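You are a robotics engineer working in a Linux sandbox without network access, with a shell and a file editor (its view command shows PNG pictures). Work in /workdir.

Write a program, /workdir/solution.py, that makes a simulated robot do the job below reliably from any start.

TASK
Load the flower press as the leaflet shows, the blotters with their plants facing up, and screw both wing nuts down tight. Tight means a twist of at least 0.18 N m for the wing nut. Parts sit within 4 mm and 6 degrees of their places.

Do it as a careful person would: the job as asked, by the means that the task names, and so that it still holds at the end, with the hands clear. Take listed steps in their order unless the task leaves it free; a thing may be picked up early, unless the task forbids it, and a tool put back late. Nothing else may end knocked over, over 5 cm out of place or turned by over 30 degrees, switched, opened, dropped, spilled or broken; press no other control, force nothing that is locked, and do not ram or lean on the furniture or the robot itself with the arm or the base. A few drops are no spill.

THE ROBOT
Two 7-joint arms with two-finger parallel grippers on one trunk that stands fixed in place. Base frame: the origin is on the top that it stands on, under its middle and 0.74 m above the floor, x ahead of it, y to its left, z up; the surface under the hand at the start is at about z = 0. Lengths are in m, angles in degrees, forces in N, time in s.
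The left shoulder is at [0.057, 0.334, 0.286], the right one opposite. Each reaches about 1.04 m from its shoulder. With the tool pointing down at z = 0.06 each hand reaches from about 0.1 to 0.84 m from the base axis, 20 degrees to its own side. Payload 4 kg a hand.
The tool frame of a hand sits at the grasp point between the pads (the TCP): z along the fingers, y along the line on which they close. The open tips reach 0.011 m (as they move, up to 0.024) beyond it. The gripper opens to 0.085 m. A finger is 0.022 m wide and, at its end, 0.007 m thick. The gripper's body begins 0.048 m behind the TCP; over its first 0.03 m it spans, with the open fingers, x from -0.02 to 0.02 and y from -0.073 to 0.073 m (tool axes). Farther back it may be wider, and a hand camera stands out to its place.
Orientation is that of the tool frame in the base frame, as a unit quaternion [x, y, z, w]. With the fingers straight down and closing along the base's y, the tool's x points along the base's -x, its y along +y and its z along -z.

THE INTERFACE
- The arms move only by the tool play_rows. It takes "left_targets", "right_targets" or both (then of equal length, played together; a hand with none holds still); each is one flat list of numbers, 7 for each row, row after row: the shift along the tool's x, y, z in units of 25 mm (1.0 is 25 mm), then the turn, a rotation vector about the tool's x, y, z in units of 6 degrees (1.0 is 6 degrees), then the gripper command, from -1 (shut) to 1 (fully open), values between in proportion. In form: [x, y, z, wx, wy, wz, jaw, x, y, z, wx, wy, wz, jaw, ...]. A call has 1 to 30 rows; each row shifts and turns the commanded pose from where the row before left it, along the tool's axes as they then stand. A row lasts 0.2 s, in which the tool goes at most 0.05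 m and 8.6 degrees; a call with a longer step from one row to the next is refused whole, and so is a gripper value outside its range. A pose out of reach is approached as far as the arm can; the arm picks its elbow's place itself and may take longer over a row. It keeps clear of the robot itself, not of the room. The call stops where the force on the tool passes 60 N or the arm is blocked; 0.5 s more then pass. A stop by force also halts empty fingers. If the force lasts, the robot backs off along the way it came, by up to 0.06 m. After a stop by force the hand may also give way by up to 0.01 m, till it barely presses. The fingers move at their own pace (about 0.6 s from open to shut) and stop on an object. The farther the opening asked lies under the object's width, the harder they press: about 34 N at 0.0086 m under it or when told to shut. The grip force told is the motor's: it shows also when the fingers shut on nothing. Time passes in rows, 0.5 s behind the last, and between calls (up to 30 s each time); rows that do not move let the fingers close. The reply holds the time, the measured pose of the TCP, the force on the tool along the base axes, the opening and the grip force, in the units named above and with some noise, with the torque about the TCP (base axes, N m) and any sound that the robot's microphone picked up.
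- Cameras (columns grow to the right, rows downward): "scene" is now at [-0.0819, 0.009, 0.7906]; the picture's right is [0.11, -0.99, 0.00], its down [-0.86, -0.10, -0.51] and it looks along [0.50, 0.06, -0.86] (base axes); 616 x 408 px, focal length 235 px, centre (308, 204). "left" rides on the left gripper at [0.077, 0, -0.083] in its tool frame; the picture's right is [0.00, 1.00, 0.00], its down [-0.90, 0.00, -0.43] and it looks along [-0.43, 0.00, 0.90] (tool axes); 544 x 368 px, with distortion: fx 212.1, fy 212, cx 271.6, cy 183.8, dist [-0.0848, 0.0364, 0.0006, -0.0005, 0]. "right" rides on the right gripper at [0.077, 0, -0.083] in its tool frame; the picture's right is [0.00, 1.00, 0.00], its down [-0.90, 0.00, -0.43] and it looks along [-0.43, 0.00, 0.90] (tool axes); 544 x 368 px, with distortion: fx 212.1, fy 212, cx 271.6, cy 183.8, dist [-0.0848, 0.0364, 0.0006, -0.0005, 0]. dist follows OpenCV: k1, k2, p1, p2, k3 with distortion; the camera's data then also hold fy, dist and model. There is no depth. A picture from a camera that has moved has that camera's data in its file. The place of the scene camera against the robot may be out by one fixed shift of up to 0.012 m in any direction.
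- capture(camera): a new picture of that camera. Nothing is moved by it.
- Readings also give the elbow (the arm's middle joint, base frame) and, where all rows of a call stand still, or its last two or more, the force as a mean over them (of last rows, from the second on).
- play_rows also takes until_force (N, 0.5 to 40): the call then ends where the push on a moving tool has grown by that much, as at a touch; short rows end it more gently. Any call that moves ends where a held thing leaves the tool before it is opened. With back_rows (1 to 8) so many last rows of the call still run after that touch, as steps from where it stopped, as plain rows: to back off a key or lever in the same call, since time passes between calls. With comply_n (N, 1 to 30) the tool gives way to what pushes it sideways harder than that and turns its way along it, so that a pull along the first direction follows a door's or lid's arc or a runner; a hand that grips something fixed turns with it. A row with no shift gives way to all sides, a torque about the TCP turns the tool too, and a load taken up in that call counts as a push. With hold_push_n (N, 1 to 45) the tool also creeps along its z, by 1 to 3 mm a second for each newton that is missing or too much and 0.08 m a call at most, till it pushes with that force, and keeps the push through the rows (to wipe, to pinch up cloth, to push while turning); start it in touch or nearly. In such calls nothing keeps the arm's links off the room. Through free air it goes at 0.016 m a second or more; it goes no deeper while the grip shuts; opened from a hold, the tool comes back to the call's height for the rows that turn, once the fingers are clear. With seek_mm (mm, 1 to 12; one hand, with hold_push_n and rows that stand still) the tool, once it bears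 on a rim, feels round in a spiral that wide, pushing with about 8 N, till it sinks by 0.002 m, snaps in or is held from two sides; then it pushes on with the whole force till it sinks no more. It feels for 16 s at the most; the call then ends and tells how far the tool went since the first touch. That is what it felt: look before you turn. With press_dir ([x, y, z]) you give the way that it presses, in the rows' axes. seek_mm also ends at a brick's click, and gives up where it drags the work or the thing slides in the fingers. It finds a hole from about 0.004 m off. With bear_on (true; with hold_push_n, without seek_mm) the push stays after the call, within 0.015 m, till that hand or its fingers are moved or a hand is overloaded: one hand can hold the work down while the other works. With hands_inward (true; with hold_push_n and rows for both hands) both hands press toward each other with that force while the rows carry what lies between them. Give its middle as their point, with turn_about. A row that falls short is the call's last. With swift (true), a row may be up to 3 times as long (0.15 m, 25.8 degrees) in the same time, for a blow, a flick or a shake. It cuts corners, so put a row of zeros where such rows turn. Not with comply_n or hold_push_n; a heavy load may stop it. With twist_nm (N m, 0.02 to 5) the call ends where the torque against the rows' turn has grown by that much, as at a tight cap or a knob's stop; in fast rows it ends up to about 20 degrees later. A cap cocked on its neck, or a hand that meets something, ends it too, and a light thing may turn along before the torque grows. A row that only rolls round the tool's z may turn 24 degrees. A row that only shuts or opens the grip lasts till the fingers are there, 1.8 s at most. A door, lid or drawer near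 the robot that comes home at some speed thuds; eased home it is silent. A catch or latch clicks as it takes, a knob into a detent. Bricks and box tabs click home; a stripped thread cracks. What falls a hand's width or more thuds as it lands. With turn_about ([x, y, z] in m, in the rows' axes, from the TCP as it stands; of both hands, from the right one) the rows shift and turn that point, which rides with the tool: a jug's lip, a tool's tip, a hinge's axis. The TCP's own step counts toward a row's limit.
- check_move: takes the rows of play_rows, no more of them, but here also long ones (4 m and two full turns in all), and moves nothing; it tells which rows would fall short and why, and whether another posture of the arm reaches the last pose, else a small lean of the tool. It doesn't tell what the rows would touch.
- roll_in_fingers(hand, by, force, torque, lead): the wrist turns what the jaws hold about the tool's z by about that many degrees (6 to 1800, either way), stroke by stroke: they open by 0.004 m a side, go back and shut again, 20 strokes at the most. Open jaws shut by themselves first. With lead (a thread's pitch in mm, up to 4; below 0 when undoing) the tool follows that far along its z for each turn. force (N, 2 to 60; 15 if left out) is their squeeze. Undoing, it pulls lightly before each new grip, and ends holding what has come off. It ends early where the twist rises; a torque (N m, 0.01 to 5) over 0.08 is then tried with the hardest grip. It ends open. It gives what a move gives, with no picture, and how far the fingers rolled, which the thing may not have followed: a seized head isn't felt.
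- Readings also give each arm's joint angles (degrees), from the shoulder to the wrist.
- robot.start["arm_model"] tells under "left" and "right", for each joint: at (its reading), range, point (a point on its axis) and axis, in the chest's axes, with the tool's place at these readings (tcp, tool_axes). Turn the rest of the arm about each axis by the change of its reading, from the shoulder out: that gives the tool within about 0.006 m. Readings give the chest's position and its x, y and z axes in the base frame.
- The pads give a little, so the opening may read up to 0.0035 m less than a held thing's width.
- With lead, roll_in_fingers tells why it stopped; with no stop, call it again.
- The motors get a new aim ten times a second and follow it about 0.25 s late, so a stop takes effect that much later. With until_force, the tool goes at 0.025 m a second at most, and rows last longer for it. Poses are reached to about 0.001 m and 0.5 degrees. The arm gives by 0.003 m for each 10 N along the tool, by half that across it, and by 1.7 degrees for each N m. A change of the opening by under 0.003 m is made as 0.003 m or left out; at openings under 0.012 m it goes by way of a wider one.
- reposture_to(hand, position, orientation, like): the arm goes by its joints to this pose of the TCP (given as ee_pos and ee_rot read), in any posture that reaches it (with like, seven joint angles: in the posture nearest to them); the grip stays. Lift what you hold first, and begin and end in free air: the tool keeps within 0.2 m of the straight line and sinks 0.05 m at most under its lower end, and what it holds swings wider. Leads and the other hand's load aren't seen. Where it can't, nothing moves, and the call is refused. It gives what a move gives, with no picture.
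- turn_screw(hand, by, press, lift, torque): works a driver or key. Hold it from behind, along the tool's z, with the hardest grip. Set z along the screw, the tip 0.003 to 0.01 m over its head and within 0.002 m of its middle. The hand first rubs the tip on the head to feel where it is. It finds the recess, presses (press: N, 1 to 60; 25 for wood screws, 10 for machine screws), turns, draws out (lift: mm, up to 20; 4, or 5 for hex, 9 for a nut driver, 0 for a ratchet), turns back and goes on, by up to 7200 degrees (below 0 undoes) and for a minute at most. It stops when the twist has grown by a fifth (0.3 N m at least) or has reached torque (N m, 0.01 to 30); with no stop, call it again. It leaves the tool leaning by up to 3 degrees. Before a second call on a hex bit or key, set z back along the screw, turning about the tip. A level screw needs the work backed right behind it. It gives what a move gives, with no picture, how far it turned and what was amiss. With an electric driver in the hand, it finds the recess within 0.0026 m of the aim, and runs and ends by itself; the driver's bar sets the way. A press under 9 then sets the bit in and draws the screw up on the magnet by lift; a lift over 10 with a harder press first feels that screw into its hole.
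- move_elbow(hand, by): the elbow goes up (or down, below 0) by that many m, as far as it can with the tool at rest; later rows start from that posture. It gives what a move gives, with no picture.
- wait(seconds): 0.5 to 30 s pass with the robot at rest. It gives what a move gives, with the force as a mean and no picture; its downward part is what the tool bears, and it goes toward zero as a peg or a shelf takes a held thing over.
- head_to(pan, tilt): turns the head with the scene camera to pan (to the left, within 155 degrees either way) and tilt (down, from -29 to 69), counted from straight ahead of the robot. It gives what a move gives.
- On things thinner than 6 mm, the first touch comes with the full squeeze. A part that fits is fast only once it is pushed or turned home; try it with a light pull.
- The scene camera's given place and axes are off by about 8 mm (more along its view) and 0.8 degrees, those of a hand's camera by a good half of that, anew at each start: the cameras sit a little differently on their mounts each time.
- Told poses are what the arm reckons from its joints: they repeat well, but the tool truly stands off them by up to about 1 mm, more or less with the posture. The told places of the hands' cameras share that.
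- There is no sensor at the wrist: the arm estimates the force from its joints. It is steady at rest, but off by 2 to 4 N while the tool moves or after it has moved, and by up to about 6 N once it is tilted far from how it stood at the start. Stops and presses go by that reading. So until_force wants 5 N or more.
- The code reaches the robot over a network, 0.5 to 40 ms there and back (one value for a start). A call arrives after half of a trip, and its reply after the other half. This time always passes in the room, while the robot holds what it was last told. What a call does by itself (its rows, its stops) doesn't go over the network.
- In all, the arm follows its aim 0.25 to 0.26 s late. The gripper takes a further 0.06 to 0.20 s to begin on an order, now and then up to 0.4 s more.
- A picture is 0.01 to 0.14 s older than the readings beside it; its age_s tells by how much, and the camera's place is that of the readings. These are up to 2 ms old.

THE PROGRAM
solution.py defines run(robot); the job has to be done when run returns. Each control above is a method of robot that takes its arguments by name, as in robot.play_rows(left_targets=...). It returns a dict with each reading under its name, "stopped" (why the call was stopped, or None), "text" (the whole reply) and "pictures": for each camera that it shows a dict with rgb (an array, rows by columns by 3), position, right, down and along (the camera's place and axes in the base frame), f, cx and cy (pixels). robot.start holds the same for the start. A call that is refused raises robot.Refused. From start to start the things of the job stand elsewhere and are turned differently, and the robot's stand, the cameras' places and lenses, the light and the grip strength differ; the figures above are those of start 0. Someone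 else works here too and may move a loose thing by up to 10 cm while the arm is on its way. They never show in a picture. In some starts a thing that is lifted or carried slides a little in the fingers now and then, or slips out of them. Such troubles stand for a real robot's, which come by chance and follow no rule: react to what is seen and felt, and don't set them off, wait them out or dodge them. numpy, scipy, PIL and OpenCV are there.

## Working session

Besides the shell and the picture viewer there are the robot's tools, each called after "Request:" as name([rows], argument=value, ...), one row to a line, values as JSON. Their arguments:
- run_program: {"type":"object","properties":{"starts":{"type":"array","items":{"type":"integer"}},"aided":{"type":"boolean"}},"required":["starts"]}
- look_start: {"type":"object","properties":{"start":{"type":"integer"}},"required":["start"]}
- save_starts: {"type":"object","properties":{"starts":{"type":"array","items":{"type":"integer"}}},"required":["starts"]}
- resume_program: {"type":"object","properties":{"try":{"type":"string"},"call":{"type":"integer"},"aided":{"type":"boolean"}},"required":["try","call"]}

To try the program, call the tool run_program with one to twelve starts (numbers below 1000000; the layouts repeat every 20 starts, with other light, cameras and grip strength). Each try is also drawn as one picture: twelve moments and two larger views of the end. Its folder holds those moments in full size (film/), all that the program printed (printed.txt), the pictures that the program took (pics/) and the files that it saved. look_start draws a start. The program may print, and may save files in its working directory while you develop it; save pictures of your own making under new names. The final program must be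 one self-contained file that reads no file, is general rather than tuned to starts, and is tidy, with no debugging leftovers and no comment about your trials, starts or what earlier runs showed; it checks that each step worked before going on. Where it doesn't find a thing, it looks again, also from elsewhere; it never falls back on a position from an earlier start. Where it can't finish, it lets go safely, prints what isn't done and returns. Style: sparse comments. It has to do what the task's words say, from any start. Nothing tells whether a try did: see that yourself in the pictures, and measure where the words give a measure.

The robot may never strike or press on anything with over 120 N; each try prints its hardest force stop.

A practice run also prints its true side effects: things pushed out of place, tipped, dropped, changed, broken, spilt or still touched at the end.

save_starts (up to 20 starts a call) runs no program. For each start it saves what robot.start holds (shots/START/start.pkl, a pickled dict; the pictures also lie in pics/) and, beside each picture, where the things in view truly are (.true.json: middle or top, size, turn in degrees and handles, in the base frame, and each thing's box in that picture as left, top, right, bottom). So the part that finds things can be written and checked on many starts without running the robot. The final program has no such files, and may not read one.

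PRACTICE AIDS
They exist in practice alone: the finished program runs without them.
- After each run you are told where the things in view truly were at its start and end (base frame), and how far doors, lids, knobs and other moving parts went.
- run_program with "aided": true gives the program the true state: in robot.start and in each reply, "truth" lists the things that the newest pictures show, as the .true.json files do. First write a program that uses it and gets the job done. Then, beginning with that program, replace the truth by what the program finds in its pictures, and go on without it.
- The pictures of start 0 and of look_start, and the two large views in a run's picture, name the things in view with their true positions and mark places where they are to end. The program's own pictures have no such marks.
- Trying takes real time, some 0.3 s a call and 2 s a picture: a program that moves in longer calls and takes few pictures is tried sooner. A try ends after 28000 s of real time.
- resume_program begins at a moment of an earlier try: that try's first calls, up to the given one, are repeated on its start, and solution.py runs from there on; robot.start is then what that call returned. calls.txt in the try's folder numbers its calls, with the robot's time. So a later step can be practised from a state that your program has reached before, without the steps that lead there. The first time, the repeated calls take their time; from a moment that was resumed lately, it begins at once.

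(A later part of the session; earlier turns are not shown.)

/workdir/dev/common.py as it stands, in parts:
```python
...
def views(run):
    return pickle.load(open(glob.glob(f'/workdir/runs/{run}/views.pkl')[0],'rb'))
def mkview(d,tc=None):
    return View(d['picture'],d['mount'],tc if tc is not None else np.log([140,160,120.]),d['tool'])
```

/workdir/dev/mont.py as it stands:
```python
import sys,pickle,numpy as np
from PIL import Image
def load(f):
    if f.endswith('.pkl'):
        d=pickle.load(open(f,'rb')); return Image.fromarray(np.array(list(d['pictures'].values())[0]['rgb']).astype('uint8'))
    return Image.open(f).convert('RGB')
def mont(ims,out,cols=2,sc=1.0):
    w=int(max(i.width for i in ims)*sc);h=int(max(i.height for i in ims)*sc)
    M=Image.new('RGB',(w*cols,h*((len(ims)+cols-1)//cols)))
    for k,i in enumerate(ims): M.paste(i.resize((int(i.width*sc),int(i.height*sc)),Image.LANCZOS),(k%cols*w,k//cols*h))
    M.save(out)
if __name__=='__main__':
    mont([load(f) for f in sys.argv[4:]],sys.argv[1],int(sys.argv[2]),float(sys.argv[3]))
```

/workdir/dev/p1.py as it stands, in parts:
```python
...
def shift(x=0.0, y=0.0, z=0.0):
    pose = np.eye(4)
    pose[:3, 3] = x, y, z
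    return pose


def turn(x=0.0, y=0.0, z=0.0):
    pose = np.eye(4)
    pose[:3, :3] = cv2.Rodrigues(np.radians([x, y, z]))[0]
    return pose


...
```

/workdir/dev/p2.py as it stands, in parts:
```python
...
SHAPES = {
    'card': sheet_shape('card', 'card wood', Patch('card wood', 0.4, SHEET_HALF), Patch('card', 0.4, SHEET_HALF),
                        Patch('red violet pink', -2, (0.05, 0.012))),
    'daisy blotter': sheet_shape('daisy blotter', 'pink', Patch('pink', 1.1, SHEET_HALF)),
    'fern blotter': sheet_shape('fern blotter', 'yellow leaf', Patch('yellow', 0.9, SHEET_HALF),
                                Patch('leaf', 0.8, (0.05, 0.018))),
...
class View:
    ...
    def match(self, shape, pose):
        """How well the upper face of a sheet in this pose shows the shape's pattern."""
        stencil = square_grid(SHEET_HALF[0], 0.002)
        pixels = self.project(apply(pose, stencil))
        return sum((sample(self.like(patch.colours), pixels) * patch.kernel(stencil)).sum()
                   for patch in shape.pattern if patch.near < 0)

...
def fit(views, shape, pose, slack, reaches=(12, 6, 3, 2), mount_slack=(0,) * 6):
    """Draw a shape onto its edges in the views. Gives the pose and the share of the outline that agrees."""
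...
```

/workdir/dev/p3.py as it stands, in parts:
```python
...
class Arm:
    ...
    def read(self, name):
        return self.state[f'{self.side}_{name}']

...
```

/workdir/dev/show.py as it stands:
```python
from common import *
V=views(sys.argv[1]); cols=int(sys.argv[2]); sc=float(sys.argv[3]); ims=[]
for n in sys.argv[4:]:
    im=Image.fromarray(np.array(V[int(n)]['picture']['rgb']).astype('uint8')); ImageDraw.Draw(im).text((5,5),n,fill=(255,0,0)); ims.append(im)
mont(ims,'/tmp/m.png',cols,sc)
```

View /tmp/m.png

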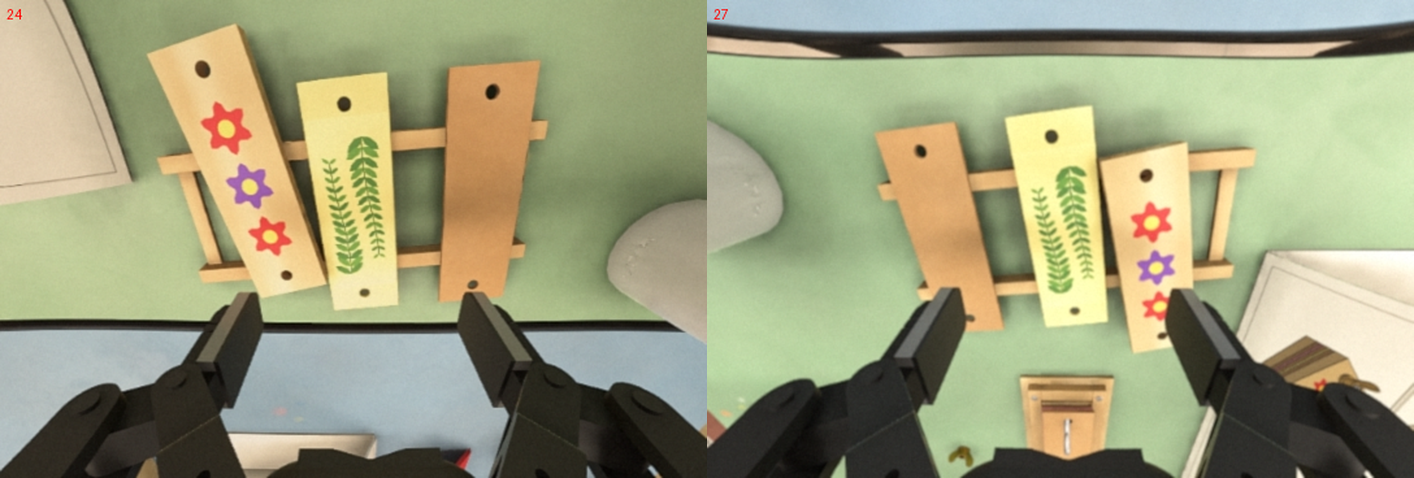

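```bash
cd /workdir/dev; ./S 017_start6 374 392; echo; J=1 ./S 017_start9 352 450 260; echo; ./S 017_start13 366 420 260; python3 show.py 017_start5 3 0.9 $(./S 017_start5 380 420 | awk '$2=="look"{print $3}')
```

```text
 380.1 look 40 left (488.8 93.5 72.4 yaw -87.1 lean 0.2) gap 0.0852 call 323 
 380.1 locate wing nut (486.8 93.2 0.0 yaw 93.4 tilt 0.0) q 0.93 TRUE wing nut [0.488, 0.093, 0.009] yaw 93.0 tilt 0 z [0.0, 0.018]
 380.1 choose left for (486.8 93.2 0.0 yaw 93.4 tilt 0.0) grasp (486.8 93.2 27.3 yaw -86.6 lean 0.0) roll -58 give roll -10 cost 0.0
 386.3 lower True (487.0 93.4 28.2 yaw -86.6 lean 0.1) miss [-0.22 -0.12 -0.9 -0.08 -0.08 0.03] F [1.1, -0.5, 0.8]
 388.4 grip 0.0000 0.0 21.5
 388.4 SETBACK in fetch the fingers missed the wing nut
 388.4 SETBACK in start_nut the fingers missed the wing nut
 388.4 BACK OFF
 390.1 grip 0.0080 0.0079 0.0
 391.4 choose left for (541.3 160.1 0.0 yaw 0.0 tilt 0.0) grasp (541.3 160.1 27.3 yaw 0.0 lean 0.0) roll 19 give roll -10 cost 0.0

 359.8 lower True (787.7 232.0 22.6 yaw -43.2 lean 10.1) miss [-0.74 0.65 1.03 -0.14 -0.03 -0.06] F [-0.5, -0.3, -0.1]
 361.5 grip 0.0495 0.054 20.9
 364.8 call 300 play_rows stopped in row 5 (left hand): the held thing left the tool; the commanded pose is now the measured one | left joints allow a turn about the tool's z of: [140.0, -220.0] stopped in row 5 (left hand): the held thing left the tool; the c
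 364.8 SETBACK in lay the move was stopped
 364.8 BACK OFF
 367.5 grip 0.0660 0.066 0.0
 374.5 look 35 left (418.1 162.6 130.0 yaw 45.0 lean 0.1) gap 0.0852 j [35.1, 25.1, 13.8, 111.9, -8.4, 43.8, -61.5] call 307 
 374.5 on_top top board False q 0.62 match -0.18 [ -0.35 0.18 -11.67 -0.21 0.29 0.12]
 386.8 choose left for (784.6 232.5 26.0 yaw 120.0 tilt 0.0) grasp (776.8 246.0 36.9 yaw -60.0 lean 10.0) roll -57 give roll 80 cost 0.8
 400.2 look 37 left (776.8 245.9 126.7 yaw -59.8 lean 9.6) gap 0.0852 j [5.1, 64.5, 8.1, 31.9, -15.8, 79.0, 60.3] call 321 
 400.2 locate top board (798.1 231.8 13.0 yaw 115.9 tilt 0.2) q 1.00 match 0.97 TRUE board [0.798, 0.231, 0.006] yaw -64.0 tilt 0 z [0.0, 0.012]
 400.2 choose left for (798.1 231.8 13.0 yaw 115.9 tilt 0.2) grasp (795.0 238.1 24.7 yaw -64.1 lean 20.2) roll -64 give roll 87 cost 1.3
 409.6 lower True (796.3 238.2 32.7 yaw -64.2 lean 20.5) miss [ 3.18 -1.19 -7.32 -0.38 0.35 0.05] F [-1.5, -1.3, 9.5]
 411.3 grip 0.0495 0.0512 3.1
 411.3 SETBACK in fetch the fingers missed the top board
 411.3 SETBACK in lay the fingers missed the top board
 411.3 BACK OFF
 413.9 grip 0.0592 0.0592 0.1
 420.8 look 38 left (417.5 163.4 130.0 yaw -134.8 lean 0.2) gap 0.0852 j [18.4, 25.5, -8.7, 111.1, 5.3, 43.9, 104.8] call 337 
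 420.8 on_top top board False q 0.45 match -0.20 [-0.42 -1.54 -1. -0.07 -0.15 0.06]
 438.0 choose left for (789.6 168.0 26.0 yaw 114.0 tilt 0.0) grasp (777.0 196.3 37.8 yaw -66.0 lean 20.0) roll -63 give roll 90 cost 2.0

 369.4 look 36 left (505.5 122.5 125.3 yaw 59.8 lean 0.3) gap 0.0853 call 295 
 369.4 locate top board (509.4 110.7 13.4 yaw 61.2 tilt 0.9) q 0.93 match 0.99 TRUE board [0.508, 0.11, 0.006] yaw -119.0 tilt 0 z [0.0, 0.012]
 369.4 choose left for (509.4 110.7 13.4 yaw 61.2 tilt 0.9) grasp (509.3 110.7 22.7 yaw 61.2 lean 0.9) roll 87 give roll 70 cost 0.0
 379.2 lower True (512.4 109.5 28.5 yaw 61.3 lean 1.6) miss [ 0.39 3.4 -5.8 -0.79 -0.08 -0.11] F [1.4, -1.8, 8.3]
 380.9 grip 0.0495 0.0525 3.2
 386.5 look 37 left (418.2 162.6 128.2 yaw 45.5 lean 1.2) gap 0.0499 call 310 
 386.5 SETBACK in reseat the top board slipped out of the fingers
 386.5 SETBACK in lay the top board slipped out of the fingers
 386.5 BACK OFF
 389.6 grip 0.0660 0.066 0.2
 394.2 look 38 left (417.8 162.3 130.8 yaw 45.5 lean 0.2) gap 0.0848 call 317 
 394.2 on_top top board False q 0.62 match -0.17 [ 0.2 -0.31 -11.44 -0.02 -0.04 0.36]
 407.2 choose left for (550.2 177.1 26.0 yaw 60.0 tilt 0.0) grasp (550.2 177.1 35.3 yaw 60.0 lean 0.0) roll 77 give roll 70 cost 0.0
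```

View /tmp/m.png

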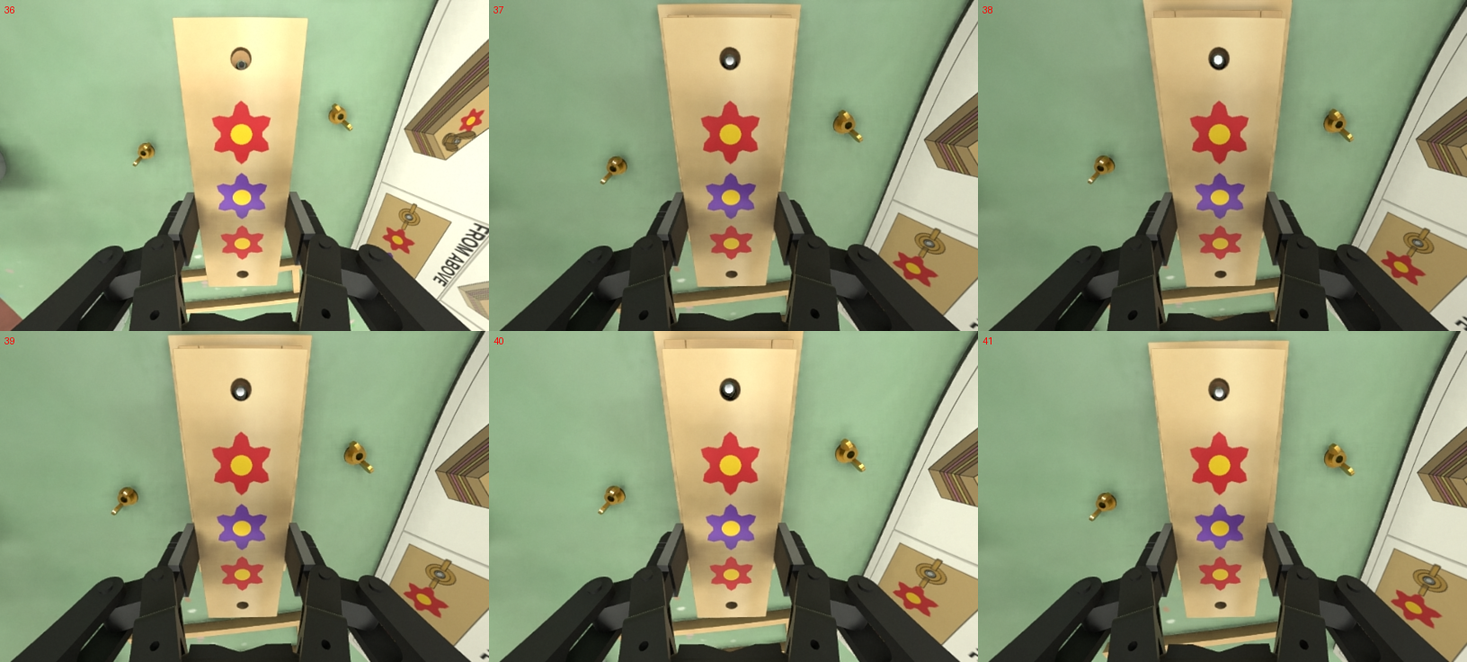

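```bash
cd /workdir/dev; cat > stats.py <<'EOF'
import re,glob,sys,numpy as np,collections
D=collections.defaultdict(list)
for p in sys.argv[1:]:
  for f in glob.glob(f'/workdir/runs/{p}_start*/log.txt'):
    L=open(f).read(); r=f.split('/')[-2]
    for k,t,q,m in re.findall(r'on_top (.*) (True|False) q (\S+) match (\S+)',L): D['on_top',k,t].append((float(q),float(m),r))
    for k,q,m in re.findall(r'locate ([a-z ]*) \(.*\) q (\S+) (?:match (\S+))?',L): D['locate',k].append((float(q),float(m or 0),r))
for k,v in sorted(D.items()):
    a=np.array([x[:2] for x in v]); print(k,len(v),'q',np.percentile(a[:,0],[0,10,50,100]).round(2),'m',np.percentile(a[:,1],[0,10,50,100]).round(2),v[a[:,0].argmin()][2],v[a[:,1].argmin()][2])
EOF
python3 stats.py 016 017; cat > t_hole.py <<'EOF'
from common import *
import re
num=r'(-?[\d.]+)'
for run in sorted(glob.glob('/workdir/runs/017_start*')):
    V=views(run.split('/')[-1]); L=open(run+'/log.txt').read()
    P={m[0]:shift(float(m[1])/1000,float(m[2])/1000)@turn(z=float(m[3])) for m in re.findall(r'calibrated (\w+) \S+ \((\S+) (\S+) \S+ yaw (\S+)',L)}
    side={int(n):s for n,s in re.findall(r'look (\d+) (\w+)',L)}; M={s:V[n]['mount'] for n,s in side.items()}
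    out=[]
    for n in list(side)[:4]:
        V[n]['mount']=M[side[n]]; v=mkview(V[n]); due=P[side[n]]@shift(z=.021)
        p,q=fit([v],SHAPES['card'],due,(2,2,2,1,1,1),(3,2)); out.append('%.2f/%.2f/%.1f'%(v.match(SHAPES['card'],due),q,p[2,3]*1000))
    print(run[-7:],out,re.findall(r'on_top card True q (\S+) match (\S+)',L)[0])
EOF
python3 t_hole.py; for s in 5 6 8 9 10 13 18; do echo -n "$s: "; sed -n '/STEP -1/,$p' ../runs/017_start$s/log.txt | grep -A2 "look.*gap 0.012" | grep "lower" | sed -E 's/.*miss \[ *([-0-9.]+) +([-0-9.]+) +([-0-9.]+).*/(\1 \2 \3)/' | tr '\n' ' '; echo; done
```

```text
('locate', 'card') 53 q [0.78 0.96 0.98 1.  ] m [0.66 0.7  0.71 0.74] 017_start10 016_start1
('locate', 'daisy blotter') 13 q [0.91 0.98 1.   1.  ] m [0.65 0.73 0.87 0.91] 016_start3 016_start1
('locate', 'fern blotter') 19 q [0.91 0.95 1.   1.  ] m [0.65 0.7  0.89 0.97] 017_start4 017_start4
('locate', 'top board') 16 q [0.88 0.93 1.   1.  ] m [0.91 0.93 0.96 0.99] 017_start8 017_start10
('locate', 'wing nut') 52 q [0.76 0.8  0.89 1.  ] m [0. 0. 0. 0.] 016_start0 016_start3
('on_top', 'card', 'True') 35 q [0.58 0.6  0.68 0.8 ] m [0.67 0.7  0.73 0.74] 016_start0 016_start1
('on_top', 'daisy blotter', 'True') 12 q [0.72 0.8  0.84 0.93] m [0.73 0.77 0.88 0.9 ] 016_start1 016_start3
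('on_top', 'fern blotter', 'False') 5 q [0.67 0.69 0.72 0.75] m [0.03 0.03 0.03 0.04] 017_start4 017_start4
('on_top', 'fern blotter', 'True') 11 q [0.81 0.81 0.87 0.96] m [0.71 0.78 0.88 0.93] 017_start9 016_start3
('on_top', 'top board', 'False') 4 q [0.45 0.46 0.54 0.62] m [-0.2  -0.19 -0.18 -0.14] 017_start9 017_start9
('on_top', 'top board', 'True') 11 q [0.81 0.84 0.86 0.91] m [0.82 0.84 0.93 0.95] 017_start5 017_start10
start10 ['0.26/0.66/16.7', '0.26/0.74/16.4', '0.23/0.62/15.4', '0.28/0.68/16.0'] ('0.58', '0.73')
start13 ['0.38/0.71/15.9', '0.38/0.64/16.0', '0.31/0.61/15.3', '0.32/0.71/16.2'] ('0.69', '0.73')
start18 ['0.39/0.69/16.5', '0.39/0.62/16.1', '0.38/0.65/16.4', '0.39/0.61/16.2'] ('0.78', '0.73')
_start4 ['0.37/0.61/16.3', '0.18/0.65/16.2', '0.21/0.62/16.3', '0.37/0.63/16.1'] ('0.65', '0.70')
_start5 ['0.39/0.71/15.9', '0.36/0.59/16.0', '0.37/0.62/16.0', '0.39/0.68/15.9'] ('0.70', '0.73')
_start6 ['0.30/0.69/16.9', '0.31/0.54/16.2', '0.31/0.67/16.0', '0.31/0.62/15.9'] ('0.65', '0.73')
_start8 ['0.35/0.61/15.9', '0.38/0.67/16.3', '0.31/0.65/15.9', '0.33/0.65/16.2'] ('0.75', '0.74')
_start9 ['0.39/0.69/16.6', '0.39/0.69/16.0', '0.39/0.61/15.8', '0.39/0.64/16.0'] ('0.70', '0.74')
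5: (0.1 0.07 -0.3) (0.16 1.02 0.2) 
6: (0.11 0.21 -0.3) (0.42 0.2 -0.13) 
8: (-0.49 -0.32 -0.29) (0.12 -0.1 -0.2) 
9: (0.22 0.45 0.1) (0.6 0.3 -0.2) 
10: (0.12 -0.08 -0.15) (0.7 -0.02 -0.68) 
13: (0.25 0.36 -0.2) (-0.32 -0.32 0.1) 
18: (0.26 0.44 -0.2) (0.01 0.52 -0.1) 
```

```bash
cd /workdir/dev && ls && cat build.sh && cat p1.py p2.py
```

```text
L
S
a.png
b.png
base0.py
base1.py
build.sh
cal.pkl
col.py
collect.py
common.py
dbg.py
e1.py
e2.py
e3.py
e4.py
e5.py
e6.py
e7.py
e8.py
ed.py
kin0.py
meas.py
mont.py
p1.py
p2.py
p3.py
p4.py
reach.py
sc0.png
sc1.png
sc2.png
sc3.png
sc4.png
show.py
showdata.py
stats.py
t_bolt.py
t_cal.py
t_dims.py
t_fit.py
t_hole.py
t_scan.py
tab.py
zoom.py
#!/bin/bash
cd /workdir/dev; cat p1.py p2.py p3.py p4.py > ../solution.py
[ "$1" = final ] || cat dbg.py >> ../solution.py
cd /tmp && python3 -c "exec(open('/workdir/solution.py').read())" && wc -l /workdir/solution.py
"""Load the flower press (card, daisy, card, fern, card, top board) and tighten both wing nuts.

Poses are 4x4 matrices in the base frame, lengths are in m and angles in degrees.
A sheet's frame lies on its upper face, a nut's on its foot, the press's on the table.
"""
from contextlib import suppress
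from dataclasses import dataclass
from itertools import chain, product

import cv2
import numpy as np
from scipy.spatial import ConvexHull
from scipy.spatial.transform import Rotation

LAYERS = ('card', 'daisy blotter', 'card', 'fern blotter', 'card', 'top board')
THICKNESS = {'card': 0.004, 'daisy blotter': 0.003, 'fern blotter': 0.003, 'top board': 0.012}
SHEET_HALF = (0.085, 0.027)
HOLE_RADIUS = 0.0043
FRAME_HALF = (0.11, 0.05)
FRAME_TOP = 0.017
BOLT_X = 0.070
BOLT_TOP = 0.059
THREAD_START = 0.053  # of the foot of a nut that has just been set on
LEAFLET = (0.21, 0.0965, 0.265)  # half width, half depth and height of the folded card
HUB_WIDTH = 0.012
WING_SPAN = 0.033
PITCH = 0.001
OPEN = 0.085
WRIST = 0.3095


class Setback(Exception):
    """A step did not work; it may be tried again."""


# ---------------------------------------------------------------- geometry

def shift(x=0.0, y=0.0, z=0.0):
    pose = np.eye(4)
    pose[:3, 3] = x, y, z
    return pose


def turn(x=0.0, y=0.0, z=0.0):
    pose = np.eye(4)
    pose[:3, :3] = cv2.Rodrigues(np.radians([x, y, z]))[0]
    return pose


def nudge(six):
    """A small motion: three shifts in mm and a rotation vector."""
    return shift(*np.asarray(six[:3]) / 1000) @ turn(*six[3:6])


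def rotation_of(pose):
    return Rotation.from_matrix(pose[:3, :3]).as_rotvec(degrees=True)


def inverse(pose):
    return np.linalg.inv(pose)


def place(pose):
    return pose[:3, 3].copy()


def apply(pose, points):
    return np.asarray(points, float) @ pose[:3, :3].T + pose[:3, 3]


def bearing(vector):
    return np.degrees(np.arctan2(vector[1], vector[0]))


def tilt_of(pose):
    return np.degrees(np.arccos(np.clip(pose[2, 2], -1, 1)))


def wrap(angle, period=360):
    return (angle + period / 2) % period - period / 2


def apart(a, b):
    return np.hypot(*(a[:2, 3] - b[:2, 3]))


def ramp(values, zero, one):
    return np.clip((values - zero) / (one - zero), 0, 1)


def pointing_down(position, yaw, lean=0.0):
    """A tool pose with the camera's side towards yaw; a positive lean raises the camera."""
    return shift(*position) @ turn(z=yaw) @ turn(x=180) @ turn(y=lean)


def swing_and_yaw(tool):
    """Split a tool's orientation into its swing off the vertical and its yaw."""
    axis = np.cross([0, 0, -1], tool[:3, 2])
    sine = np.linalg.norm(axis)
    swing = axis / max(sine, 1e-9) * np.degrees(np.arctan2(sine, -tool[2, 2]))
    return swing, bearing((turn(*-swing) @ tool)[:, 0])


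def tip_reach(gap):
    """How far the fingertips stand beyond the TCP; they swing on 57 mm links."""
    return np.sqrt(0.0571 ** 2 - (gap / 2 - 0.0059) ** 2) - 0.0328


def fingertips(gap):
    return np.array([(x, side * (gap / 2 + y), tip_reach(gap))
                     for x in (-0.011, 0, 0.011) for side in (-1, 1) for y in (0.001, 0.007)])


def hand_outline(gap):
    """Points on the outside of the gripper, its camera and the wrist."""
    tip, knuckle = tip_reach(gap), 0.062 + 0.13 * gap
    corners = [(0.011, gap / 2 + 0.007, tip), (0.014, gap / 2 + 0.022, tip - 0.04),
               (0.02, knuckle, -0.048), (0.02, knuckle, -0.08)]
    corners += [(x, y, z) for z in (-0.1, -0.15, -0.2, -0.25, -0.31)
                for x, y in ((0.045, 0.019), (0.019, 0.045))]
    points = [(a * x, b * y, z) for x, y, z in corners for a in (-1, 1) for b in (-1, 1)]
    points += [(x, b * y, z) for b in (-1, 1) for x, y, z in
               ((0.06, 0.025, -0.08), (0.098, 0.025, -0.07), (0.11, 0.025, -0.1), (0.09, 0.05, -0.16))]
    return np.array(points)


# ---------------------------------------------------------------- seeing

# Against the table: log red/green, log blue/green and log brightness; then leeway in hue and deepest shade.
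COLOURS = {
    'table': (0.0, 0.0, 0.0, 0.04, 0.9),
    'card': (0.385, -0.15, -0.05, 0.05, 0.6),
    'wood': (0.29, -0.07, 0.2, 0.05, 0.75),
    'pink': (0.50, 0.31, 0.07, 0.07, 0.45),
    'yellow': (0.21, -0.25, 0.38, 0.05, 0.3),
    'leaf': (-0.1, -0.35, -0.1, 0.1, 0.3),
    'red': (1.05, 0.05, -0.7, 0.2, 0.3),
    'violet': (0.50, 0.70, -0.5, 0.17, 0.3),
    'blue': (-0.15, 0.42, -0.1, 0.08, 0.6),
    'cream': (0.19, 0.08, 0.1, 0.035, 0.6),
    'grey': (0.16, 0.2, 0.2, 0.04, 1.05),
    'brass': (0.40, -0.7, -0.3, 0.17, 0.75),
}


def box(half_x, half_y, low, high):
    return np.array(list(product((-half_x, half_x), (-half_y, half_y), (low, high))))


def disc(radius, heights, x=0.0, y=0.0):
    return np.array([(x + radius * np.cos(angle), y + radius * np.sin(angle), z)
                     for angle in np.radians(range(0, 360, 20)) for z in heights])


def square_grid(half, cell):
    steps = np.arange(-round(half / cell), round(half / cell) + 1) * cell
    return np.dstack(np.meshgrid(steps, steps, 0))


def sample(image, pixels, outside=0.0):
    return cv2.remap(image, pixels.astype(np.float32), None, cv2.INTER_LINEAR, borderValue=outside)


@dataclass
class Patch:
    """Part of a look from above: the band from near to far round a rectangle, and what its colours count."""
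    colours: str
    weight: float
    half: tuple
    near: float = -1.0
    far: float = 0.0
    centre: tuple = (0.0, 0.0)

    def kernel(self, points):
        out = np.abs(points[..., :2] - self.centre) - self.half
        distance = np.linalg.norm(np.maximum(out, 0), axis=-1) + np.minimum(out.max(axis=-1), 0)
        inside = (distance > self.near) & (distance <= self.far)
        return self.weight * inside / inside.sum()


@dataclass
class Shape:
    colours: str
    height: float  # at which the pattern is looked for
    pattern: list
    parts: list  # convex bodies, given by their corners
    marks: list = ()  # holes and screw heads
    period: int = 180  # of the pattern, when turned


def sheet_shape(kind, colours, *pattern):
    around = [Patch(colours, -0.7, SHEET_HALF, 0.004, 0.014), Patch('table', 0.3, SHEET_HALF, 0.004, 0.02)]
    return Shape(colours, 0.018, [*pattern, *around], [box(*SHEET_HALF, -THICKNESS[kind], 0)],
                 [disc(HOLE_RADIUS, [0], x) for x in (-BOLT_X, BOLT_X)])


WING = np.array([(x, y, z) for y in (-1.5, 1.5) for x, z in
                 ((5, 2), (14, 7.5), (16.5, 11.5), (16, 16), (12.5, 18), (9, 16), (5, 10))]) / 1000
STAND = np.vstack([box(*LEAFLET[:2], 0, 0), box(LEAFLET[0], 0, 0, LEAFLET[2]) + (0, 0.055, 0)])
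SHAPES = {
    'card': sheet_shape('card', 'card wood', Patch('card wood', 0.4, SHEET_HALF), Patch('card', 0.4, SHEET_HALF),
                        Patch('red violet pink', -2, (0.05, 0.012))),
    'daisy blotter': sheet_shape('daisy blotter', 'pink', Patch('pink', 1.1, SHEET_HALF)),
    'fern blotter': sheet_shape('fern blotter', 'yellow leaf', Patch('yellow', 0.9, SHEET_HALF),
                                Patch('leaf', 0.8, (0.05, 0.018))),
    'top board': sheet_shape('top board', 'wood card', Patch('wood', 0.5, SHEET_HALF),
                             Patch('violet pink grey cream', 0.4, (0, 0), far=0.013),
                             *(Patch('red pink brass', 0.25, (0, 0), far=0.013, centre=(x, 0)) for x in (-0.037, 0.037)),
                             *(Patch('pink grey blue table', -0.5, (0.01, 0.022), centre=(x, 0)) for x in (-0.07, 0.07)),
                             Patch('table blue', -1, (0.08, 0.022))),
    'press': Shape('wood card', 0.01,
                   [Patch('wood card', 0.8, FRAME_HALF), Patch('wood card', -0.7, FRAME_HALF, 0.004, 0.016),
                    Patch('table pink', -1, FRAME_HALF), Patch('table', 0.3, FRAME_HALF, 0.004, 0.016)],
                   [box(*FRAME_HALF, 0, 0.005), box(0.102, 0.042, 0.005, 0.0135)],
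                   [disc(0.003, [0.0148], x, y) for x in (-0.09, 0.09) for y in (-0.0345, 0.0345)]),
    'wing nut': Shape('brass yellow', 0.007,
                      [Patch('brass yellow', 0.8, (0, 0), far=0.009), Patch('table', -0.4, (0, 0), far=0.009),
                       Patch('brass yellow leaf red violet pink', -2, (0, 0), 0.02, 0.03),
                       Patch('red violet pink grey', -1.5, (0, 0), far=0.016),
                       Patch('table', 0.4, (0, 0), 0.018, 0.028)],
                      [disc(0.009, [0, 0.002]), disc(0.0062, [0, 0.01]), WING, WING * (-1, 1, 1)], period=1),
    'leaflet': Shape('cream grey', 0.0,
                     [Patch('cream grey', 0.4, (0.2, 0.04), centre=(0, 0.045 - LEAFLET[1])),
                      Patch('card wood red violet brass', 0.6, (0.17, 0.025), centre=(0, 0.05 - LEAFLET[1])),
                      Patch('table', 0.6, (0.21, 0.01), centre=(0, -0.012 - LEAFLET[1])),
                      Patch('table', -1, (0.21, 0.02), centre=(0, 0.022 - LEAFLET[1]))],
                     [box(*LEAFLET[:2], 0, 0.002)], period=360),
}


def camera_pose(picture):
    pose = shift(*picture['position'])
    pose[:3, :3] = np.transpose([picture[axis] for axis in ('right', 'down', 'along')])
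    return pose


class View:
    """One picture with its camera."""

    def __init__(self, picture, mount=np.eye(4), table_colour=None, tool=None):
        self.told, self.mount, self.tool = camera_pose(picture), mount, tool
        self.focal = np.array([picture['f'], picture.get('fy', picture['f'])])
        self.centre = np.array([picture['cx'], picture['cy']])
        self.distortion = picture.get('dist', np.zeros(5))
        self.rgb = cv2.GaussianBlur(np.asarray(picture['rgb'], np.float32), (0, 0), 0.6)
        self.logs = np.log(self.rgb + 8)
        red, green, blue = np.moveaxis(self.logs, 2, 0)
        table = (red < green - 0.04) & (blue < green - 0.06) & (green > 4.2)
        self.table_colour = np.median(self.logs[table], axis=0) if table.mean() > 0.02 else table_colour
        if self.table_colour is None:
            raise Setback('the table is not in view')
        self.hidden = np.zeros(green.shape, np.float32) if tool is None else self.fingers()
        self.shares = self.classify()

    def fingers(self):
        dark = (self.logs.max(axis=2) < self.table_colour[1] - 0.65).astype(np.uint8)
        _, labels = cv2.connectedComponents(cv2.morphologyEx(dark, cv2.MORPH_OPEN, np.ones((7, 7))))
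        return cv2.dilate(np.isin(labels, labels[-1][labels[-1] > 0]).astype(np.float32), np.ones((11, 11)))

    def slopes(self, points):
        local = apply(inverse(self.told @ self.mount), points)
        return local[..., :2] / np.maximum(local[..., 2:], 0.005)

    def blank(self, points):
        """Disregard the colours inside the silhouette of these points."""
        mask = np.ones_like(self.hidden)
        cv2.fillConvexPoly(mask, cv2.convexHull(self.project(points).clip(-9000, 9000).astype(np.int32)), 0)
        self.shares = {name: share * mask for name, share in self.shares.items()}

    def project(self, points):
        slopes = self.slopes(points)
        k1, k2, p1, p2, k3 = self.distortion
        r2 = np.minimum((slopes ** 2).sum(axis=-1, keepdims=True), 4)
        scale = 1 + r2 * (k1 + r2 * (k2 + r2 * k3)) + 2 * slopes @ [[p2], [p1]]
        return (slopes * scale + r2 * (p2, p1)) * self.focal + self.centre

    def classify(self):
        """Each colour's share in each pixel, allowing for shade and overexposure."""
        odds = {}
        for name, (red, blue, light, leeway, deepest) in COLOURS.items():
            metric = ((np.eye(3) - 1 / 3) / leeway + 1.3).astype(np.float32)
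            pixels = np.moveaxis(self.logs @ metric, 2, 0).copy()
            shades = np.arange(-deepest, 0.16, 0.15)[:, None]
            tones = np.minimum(self.table_colour + (red, 0, blue) + light + shades, np.log(263)) @ metric
            miss = np.min([((pixels - tone[:, None, None]) ** 2).sum(axis=0) for tone in np.float32(tones)], axis=0)
            odds[name] = np.exp(-miss / 2) / leeway ** 2
        total = sum(odds.values()) + 2
        return {name: odd / total for name, odd in odds.items()}

    def like(self, colours):
        return sum(self.shares[name] for name in colours.split())

    def scan(self, shape, around, radius, least=0.54):
        """Level poses near a place where the picture shows the shape's pattern, best first."""
        size = max(np.hypot(*np.abs(patch.centre) + patch.half) + patch.far for patch in shape.pattern)
        ground = square_grid(radius + size, size / 22) + (*place(around)[:2], shape.height)
        pixels, stencil = self.project(ground), square_grid(size, size / 22)
        maps = [sample(self.like(patch.colours), pixels) for patch in shape.pattern]
        yaws = range(0, shape.period, 6)
        scores = np.array([sum(cv2.filter2D(image, -1, patch.kernel(apply(turn(z=-yaw), stencil)))
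                               for image, patch in zip(maps, shape.pattern)) for yaw in yaws])
        best = scores.max(axis=0) * (np.linalg.norm((ground - place(around))[..., :2], axis=2) < radius)
        found, extent = [], 1.7 * np.vstack(shape.parts).max(axis=0)[:2]
        while best.max() > least and len(found) < 5:
            row, column = np.unravel_index(best.argmax(), best.shape)
            found.append(shift(*ground[row, column, :2]) @ turn(z=yaws[scores[:, row, column].argmax()]))
            best[(np.abs(apply(inverse(found[-1]), ground)[..., :2]) < extent).all(axis=2)] = 0
        return found

    def match(self, shape, pose):
        """How well the upper face of a sheet in this pose shows the shape's pattern."""
        stencil = square_grid(SHEET_HALF[0], 0.002)
        pixels = self.project(apply(pose, stencil))
        return sum((sample(self.like(patch.colours), pixels) * patch.kernel(stencil)).sum()
                   for patch in shape.pattern if patch.near < 0)

    def clutter(self, points):
        """The share of these points that are seen against something other than bare table."""
        things = self.like('card wood pink yellow red brass cream')
        return sample(things, self.project(points)[None]).mean()

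    def finger_middle(self):
        """How far to the side of the tool's axis the slit between the shut fingers is seen."""
        across = np.linspace(-0.003, 0.003, 121)
        lines = [[(0.011, y, z) for y in across] for z in np.arange(0.005, 0.02, 0.001)]
        shade = sample(self.logs[..., 1], self.project(apply(self.tool, lines))).mean(axis=0)
        return np.average(across, weights=shade <= (shade.min() + np.median(shade)) / 2)

    def outline(self, pose, parts):
        """Points on the silhouette of the parts, with their outward normals in the picture."""
        hulls = [ConvexHull(self.slopes(apply(pose, part)) * self.focal, qhull_options='QJ') for part in parts]
        points, normals = [], []
        for part, hull in zip(parts, hulls):
            order = np.r_[hull.vertices, hull.vertices[0]]
            sides = np.diff(hull.points[order], axis=0)
            lengths = np.linalg.norm(sides, axis=1, keepdims=True)
            run = np.r_[0, np.cumsum(lengths)]
            count = int(np.clip(run[-1] / 2.5, 14, 240))
            index = np.interp((np.arange(count) + 0.5) / count * run[-1], run, np.arange(len(run)))
            side = index.astype(int)
            points.append(part[order[side]] + (index - side)[:, None] * np.diff(part[order], axis=0)[side])
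            normals.append(sides[side, ::-1] * (1, -1) / lengths[side])
        points, normals = np.vstack(points), np.vstack(normals)
        shown = sample(self.hidden, self.project(apply(pose, points))[None], 1)[0] == 0
        flat = self.slopes(apply(pose, points)) * self.focal
        for hull in hulls:
            shown &= (flat @ hull.equations[:, :2].T + hull.equations[:, 2]).max(axis=1) > -0.1
        return points[shown], normals[shown]

    def edges(self, pose, parts, reach, colours=None):
        """Where the outline truly runs: at the border of the colours, or else at the sharpest edge."""
        points, normals = self.outline(pose, parts)
        if not len(points):
            return points, normals, normals, 0
        pixels = self.project(apply(pose, points))
        steps = np.arange(-reach - 3, reach + 3.1, 0.5)
        lines = pixels[:, None] + steps[:, None] * normals[:, None]
        if colours:
            kernel = np.array([[1, 2, 3, 3, 2, 0, -2, -3, -3, -2, -1]]) / 11
            strength = cv2.filter2D(sample(self.like(colours), lines), -1, kernel) / 0.3
        else:
            profile = sample(self.rgb, lines)
            strength = np.linalg.norm(np.gradient(profile, axis=1), axis=2) / 2.5
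        strength = strength[:, 6:-6] * (sample(self.hidden, lines, 1)[:, 6:-6] == 0)
        peak = np.argmax(strength * (1 - 0.4 * (steps[6:-6] / reach) ** 2), axis=1).clip(1, strength.shape[1] - 2)
        before, at, after = (strength[np.arange(len(peak)), peak + i] for i in (-1, 0, 1))
        offset = steps[6 + peak] + np.clip((after - before) / np.maximum(2 * at - before - after, 1e-6) / 4, -0.5, 0.5)
        found = at > 1
        return points[found], normals[found], (pixels + offset[:, None] * normals)[found], len(points)


EDGE_INSET = 0.3  # px by which a body's edge shows inside its true outline
LEVEL = (30, 30, 0, 0, 0, 20)
FREE = (30, 30, 10, 10, 5, 20)
GRIPPED = (10, 1, 3, 0.5, 5, 1)


def fit(views, shape, pose, slack, reaches=(12, 6, 3, 2), mount_slack=(0,) * 6):
    """Draw a shape onto its edges in the views. Gives the pose and the share of the outline that agrees."""
    slack = np.r_[slack, mount_slack]
    free, mount = np.flatnonzero(slack), views[0].mount

    def unpack(values):
        change = np.zeros(12)
        change[free] = values * slack[free]
        if any(mount_slack):
            for view in views:
                view.mount = mount @ nudge(change[6:])
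        return pose @ nudge(change[:6])

    def misses(values):
        moved = unpack(values)
        return np.concatenate([((view.project(apply(moved, points)) - seen) * normals).sum(axis=1) - inset
                               for view, inset, (points, normals, seen, _) in found])

    values = np.zeros(len(free))
    for reach in np.repeat(reaches, 2):
        moved, fine = unpack(values), reach <= 3
        found = [(view, EDGE_INSET, view.edges(moved, shape.parts, reach, None if fine else shape.colours)) for view in views]
        if fine and shape.marks:
            found += [(view, 0, view.edges(moved, shape.marks, reach)) for view in views]
        miss = misses(values)
        slope = np.array([misses(values + step) - miss for step in np.eye(len(free)) / 1000]) * 1000
        change, prior = np.zeros(len(free)), np.eye(len(free)) * reach / 2
        for _ in range(8):
            weighted = slope / (1 + ((miss + change @ slope) * 5 / reach) ** 2)
            change = -np.linalg.solve(weighted @ slope.T + prior, weighted @ miss + prior @ values)
        values += change
    weights = np.concatenate([np.full(len(points), 1 / max(count, 14)) for _, _, (points, _, _, count) in found])
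    return unpack(values), weights @ (np.abs(misses(values)) < 0.4 * reaches[-1]) / len(found)


def locate(view, kind, near):
    """The pose of the thing of this kind that lies nearest to a place, and how well its outline agrees."""
    shape, eye = SHAPES[kind], place(view.told)
    for spot in sorted(view.scan(shape, near, 0.15), key=lambda spot: apart(spot, near)):
        def lifted(height):
            towards = (eye - place(spot)) * (height - shape.height) / (eye[2] - shape.height)
            return shift(*towards[:2], height) @ spot

        if kind in THICKNESS:
            guesses = [lifted(floor + THICKNESS[kind]) for floor in (0, 0.014, 0.028, 0.045)]
            fits = [fit([view], shape, guess, FREE) for guess in guesses]
            fits += [fit([view], shape, fit([view], shape, guess, LEVEL, (6, 3))[0], FREE, (3, 2)) for guess in guesses]
        else:
            fits = [fit([view], shape, spot @ turn(z=yaw), LEVEL, (6, 4, 2)) for yaw in range(0, 180, 36)]
        pose, agreement = max(fits, key=lambda result: result[1])
        if agreement > 0.5 and (kind not in THICKNESS or view.match(shape, pose) > 0.55):
            return pose, agreement
    return None, 0
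```

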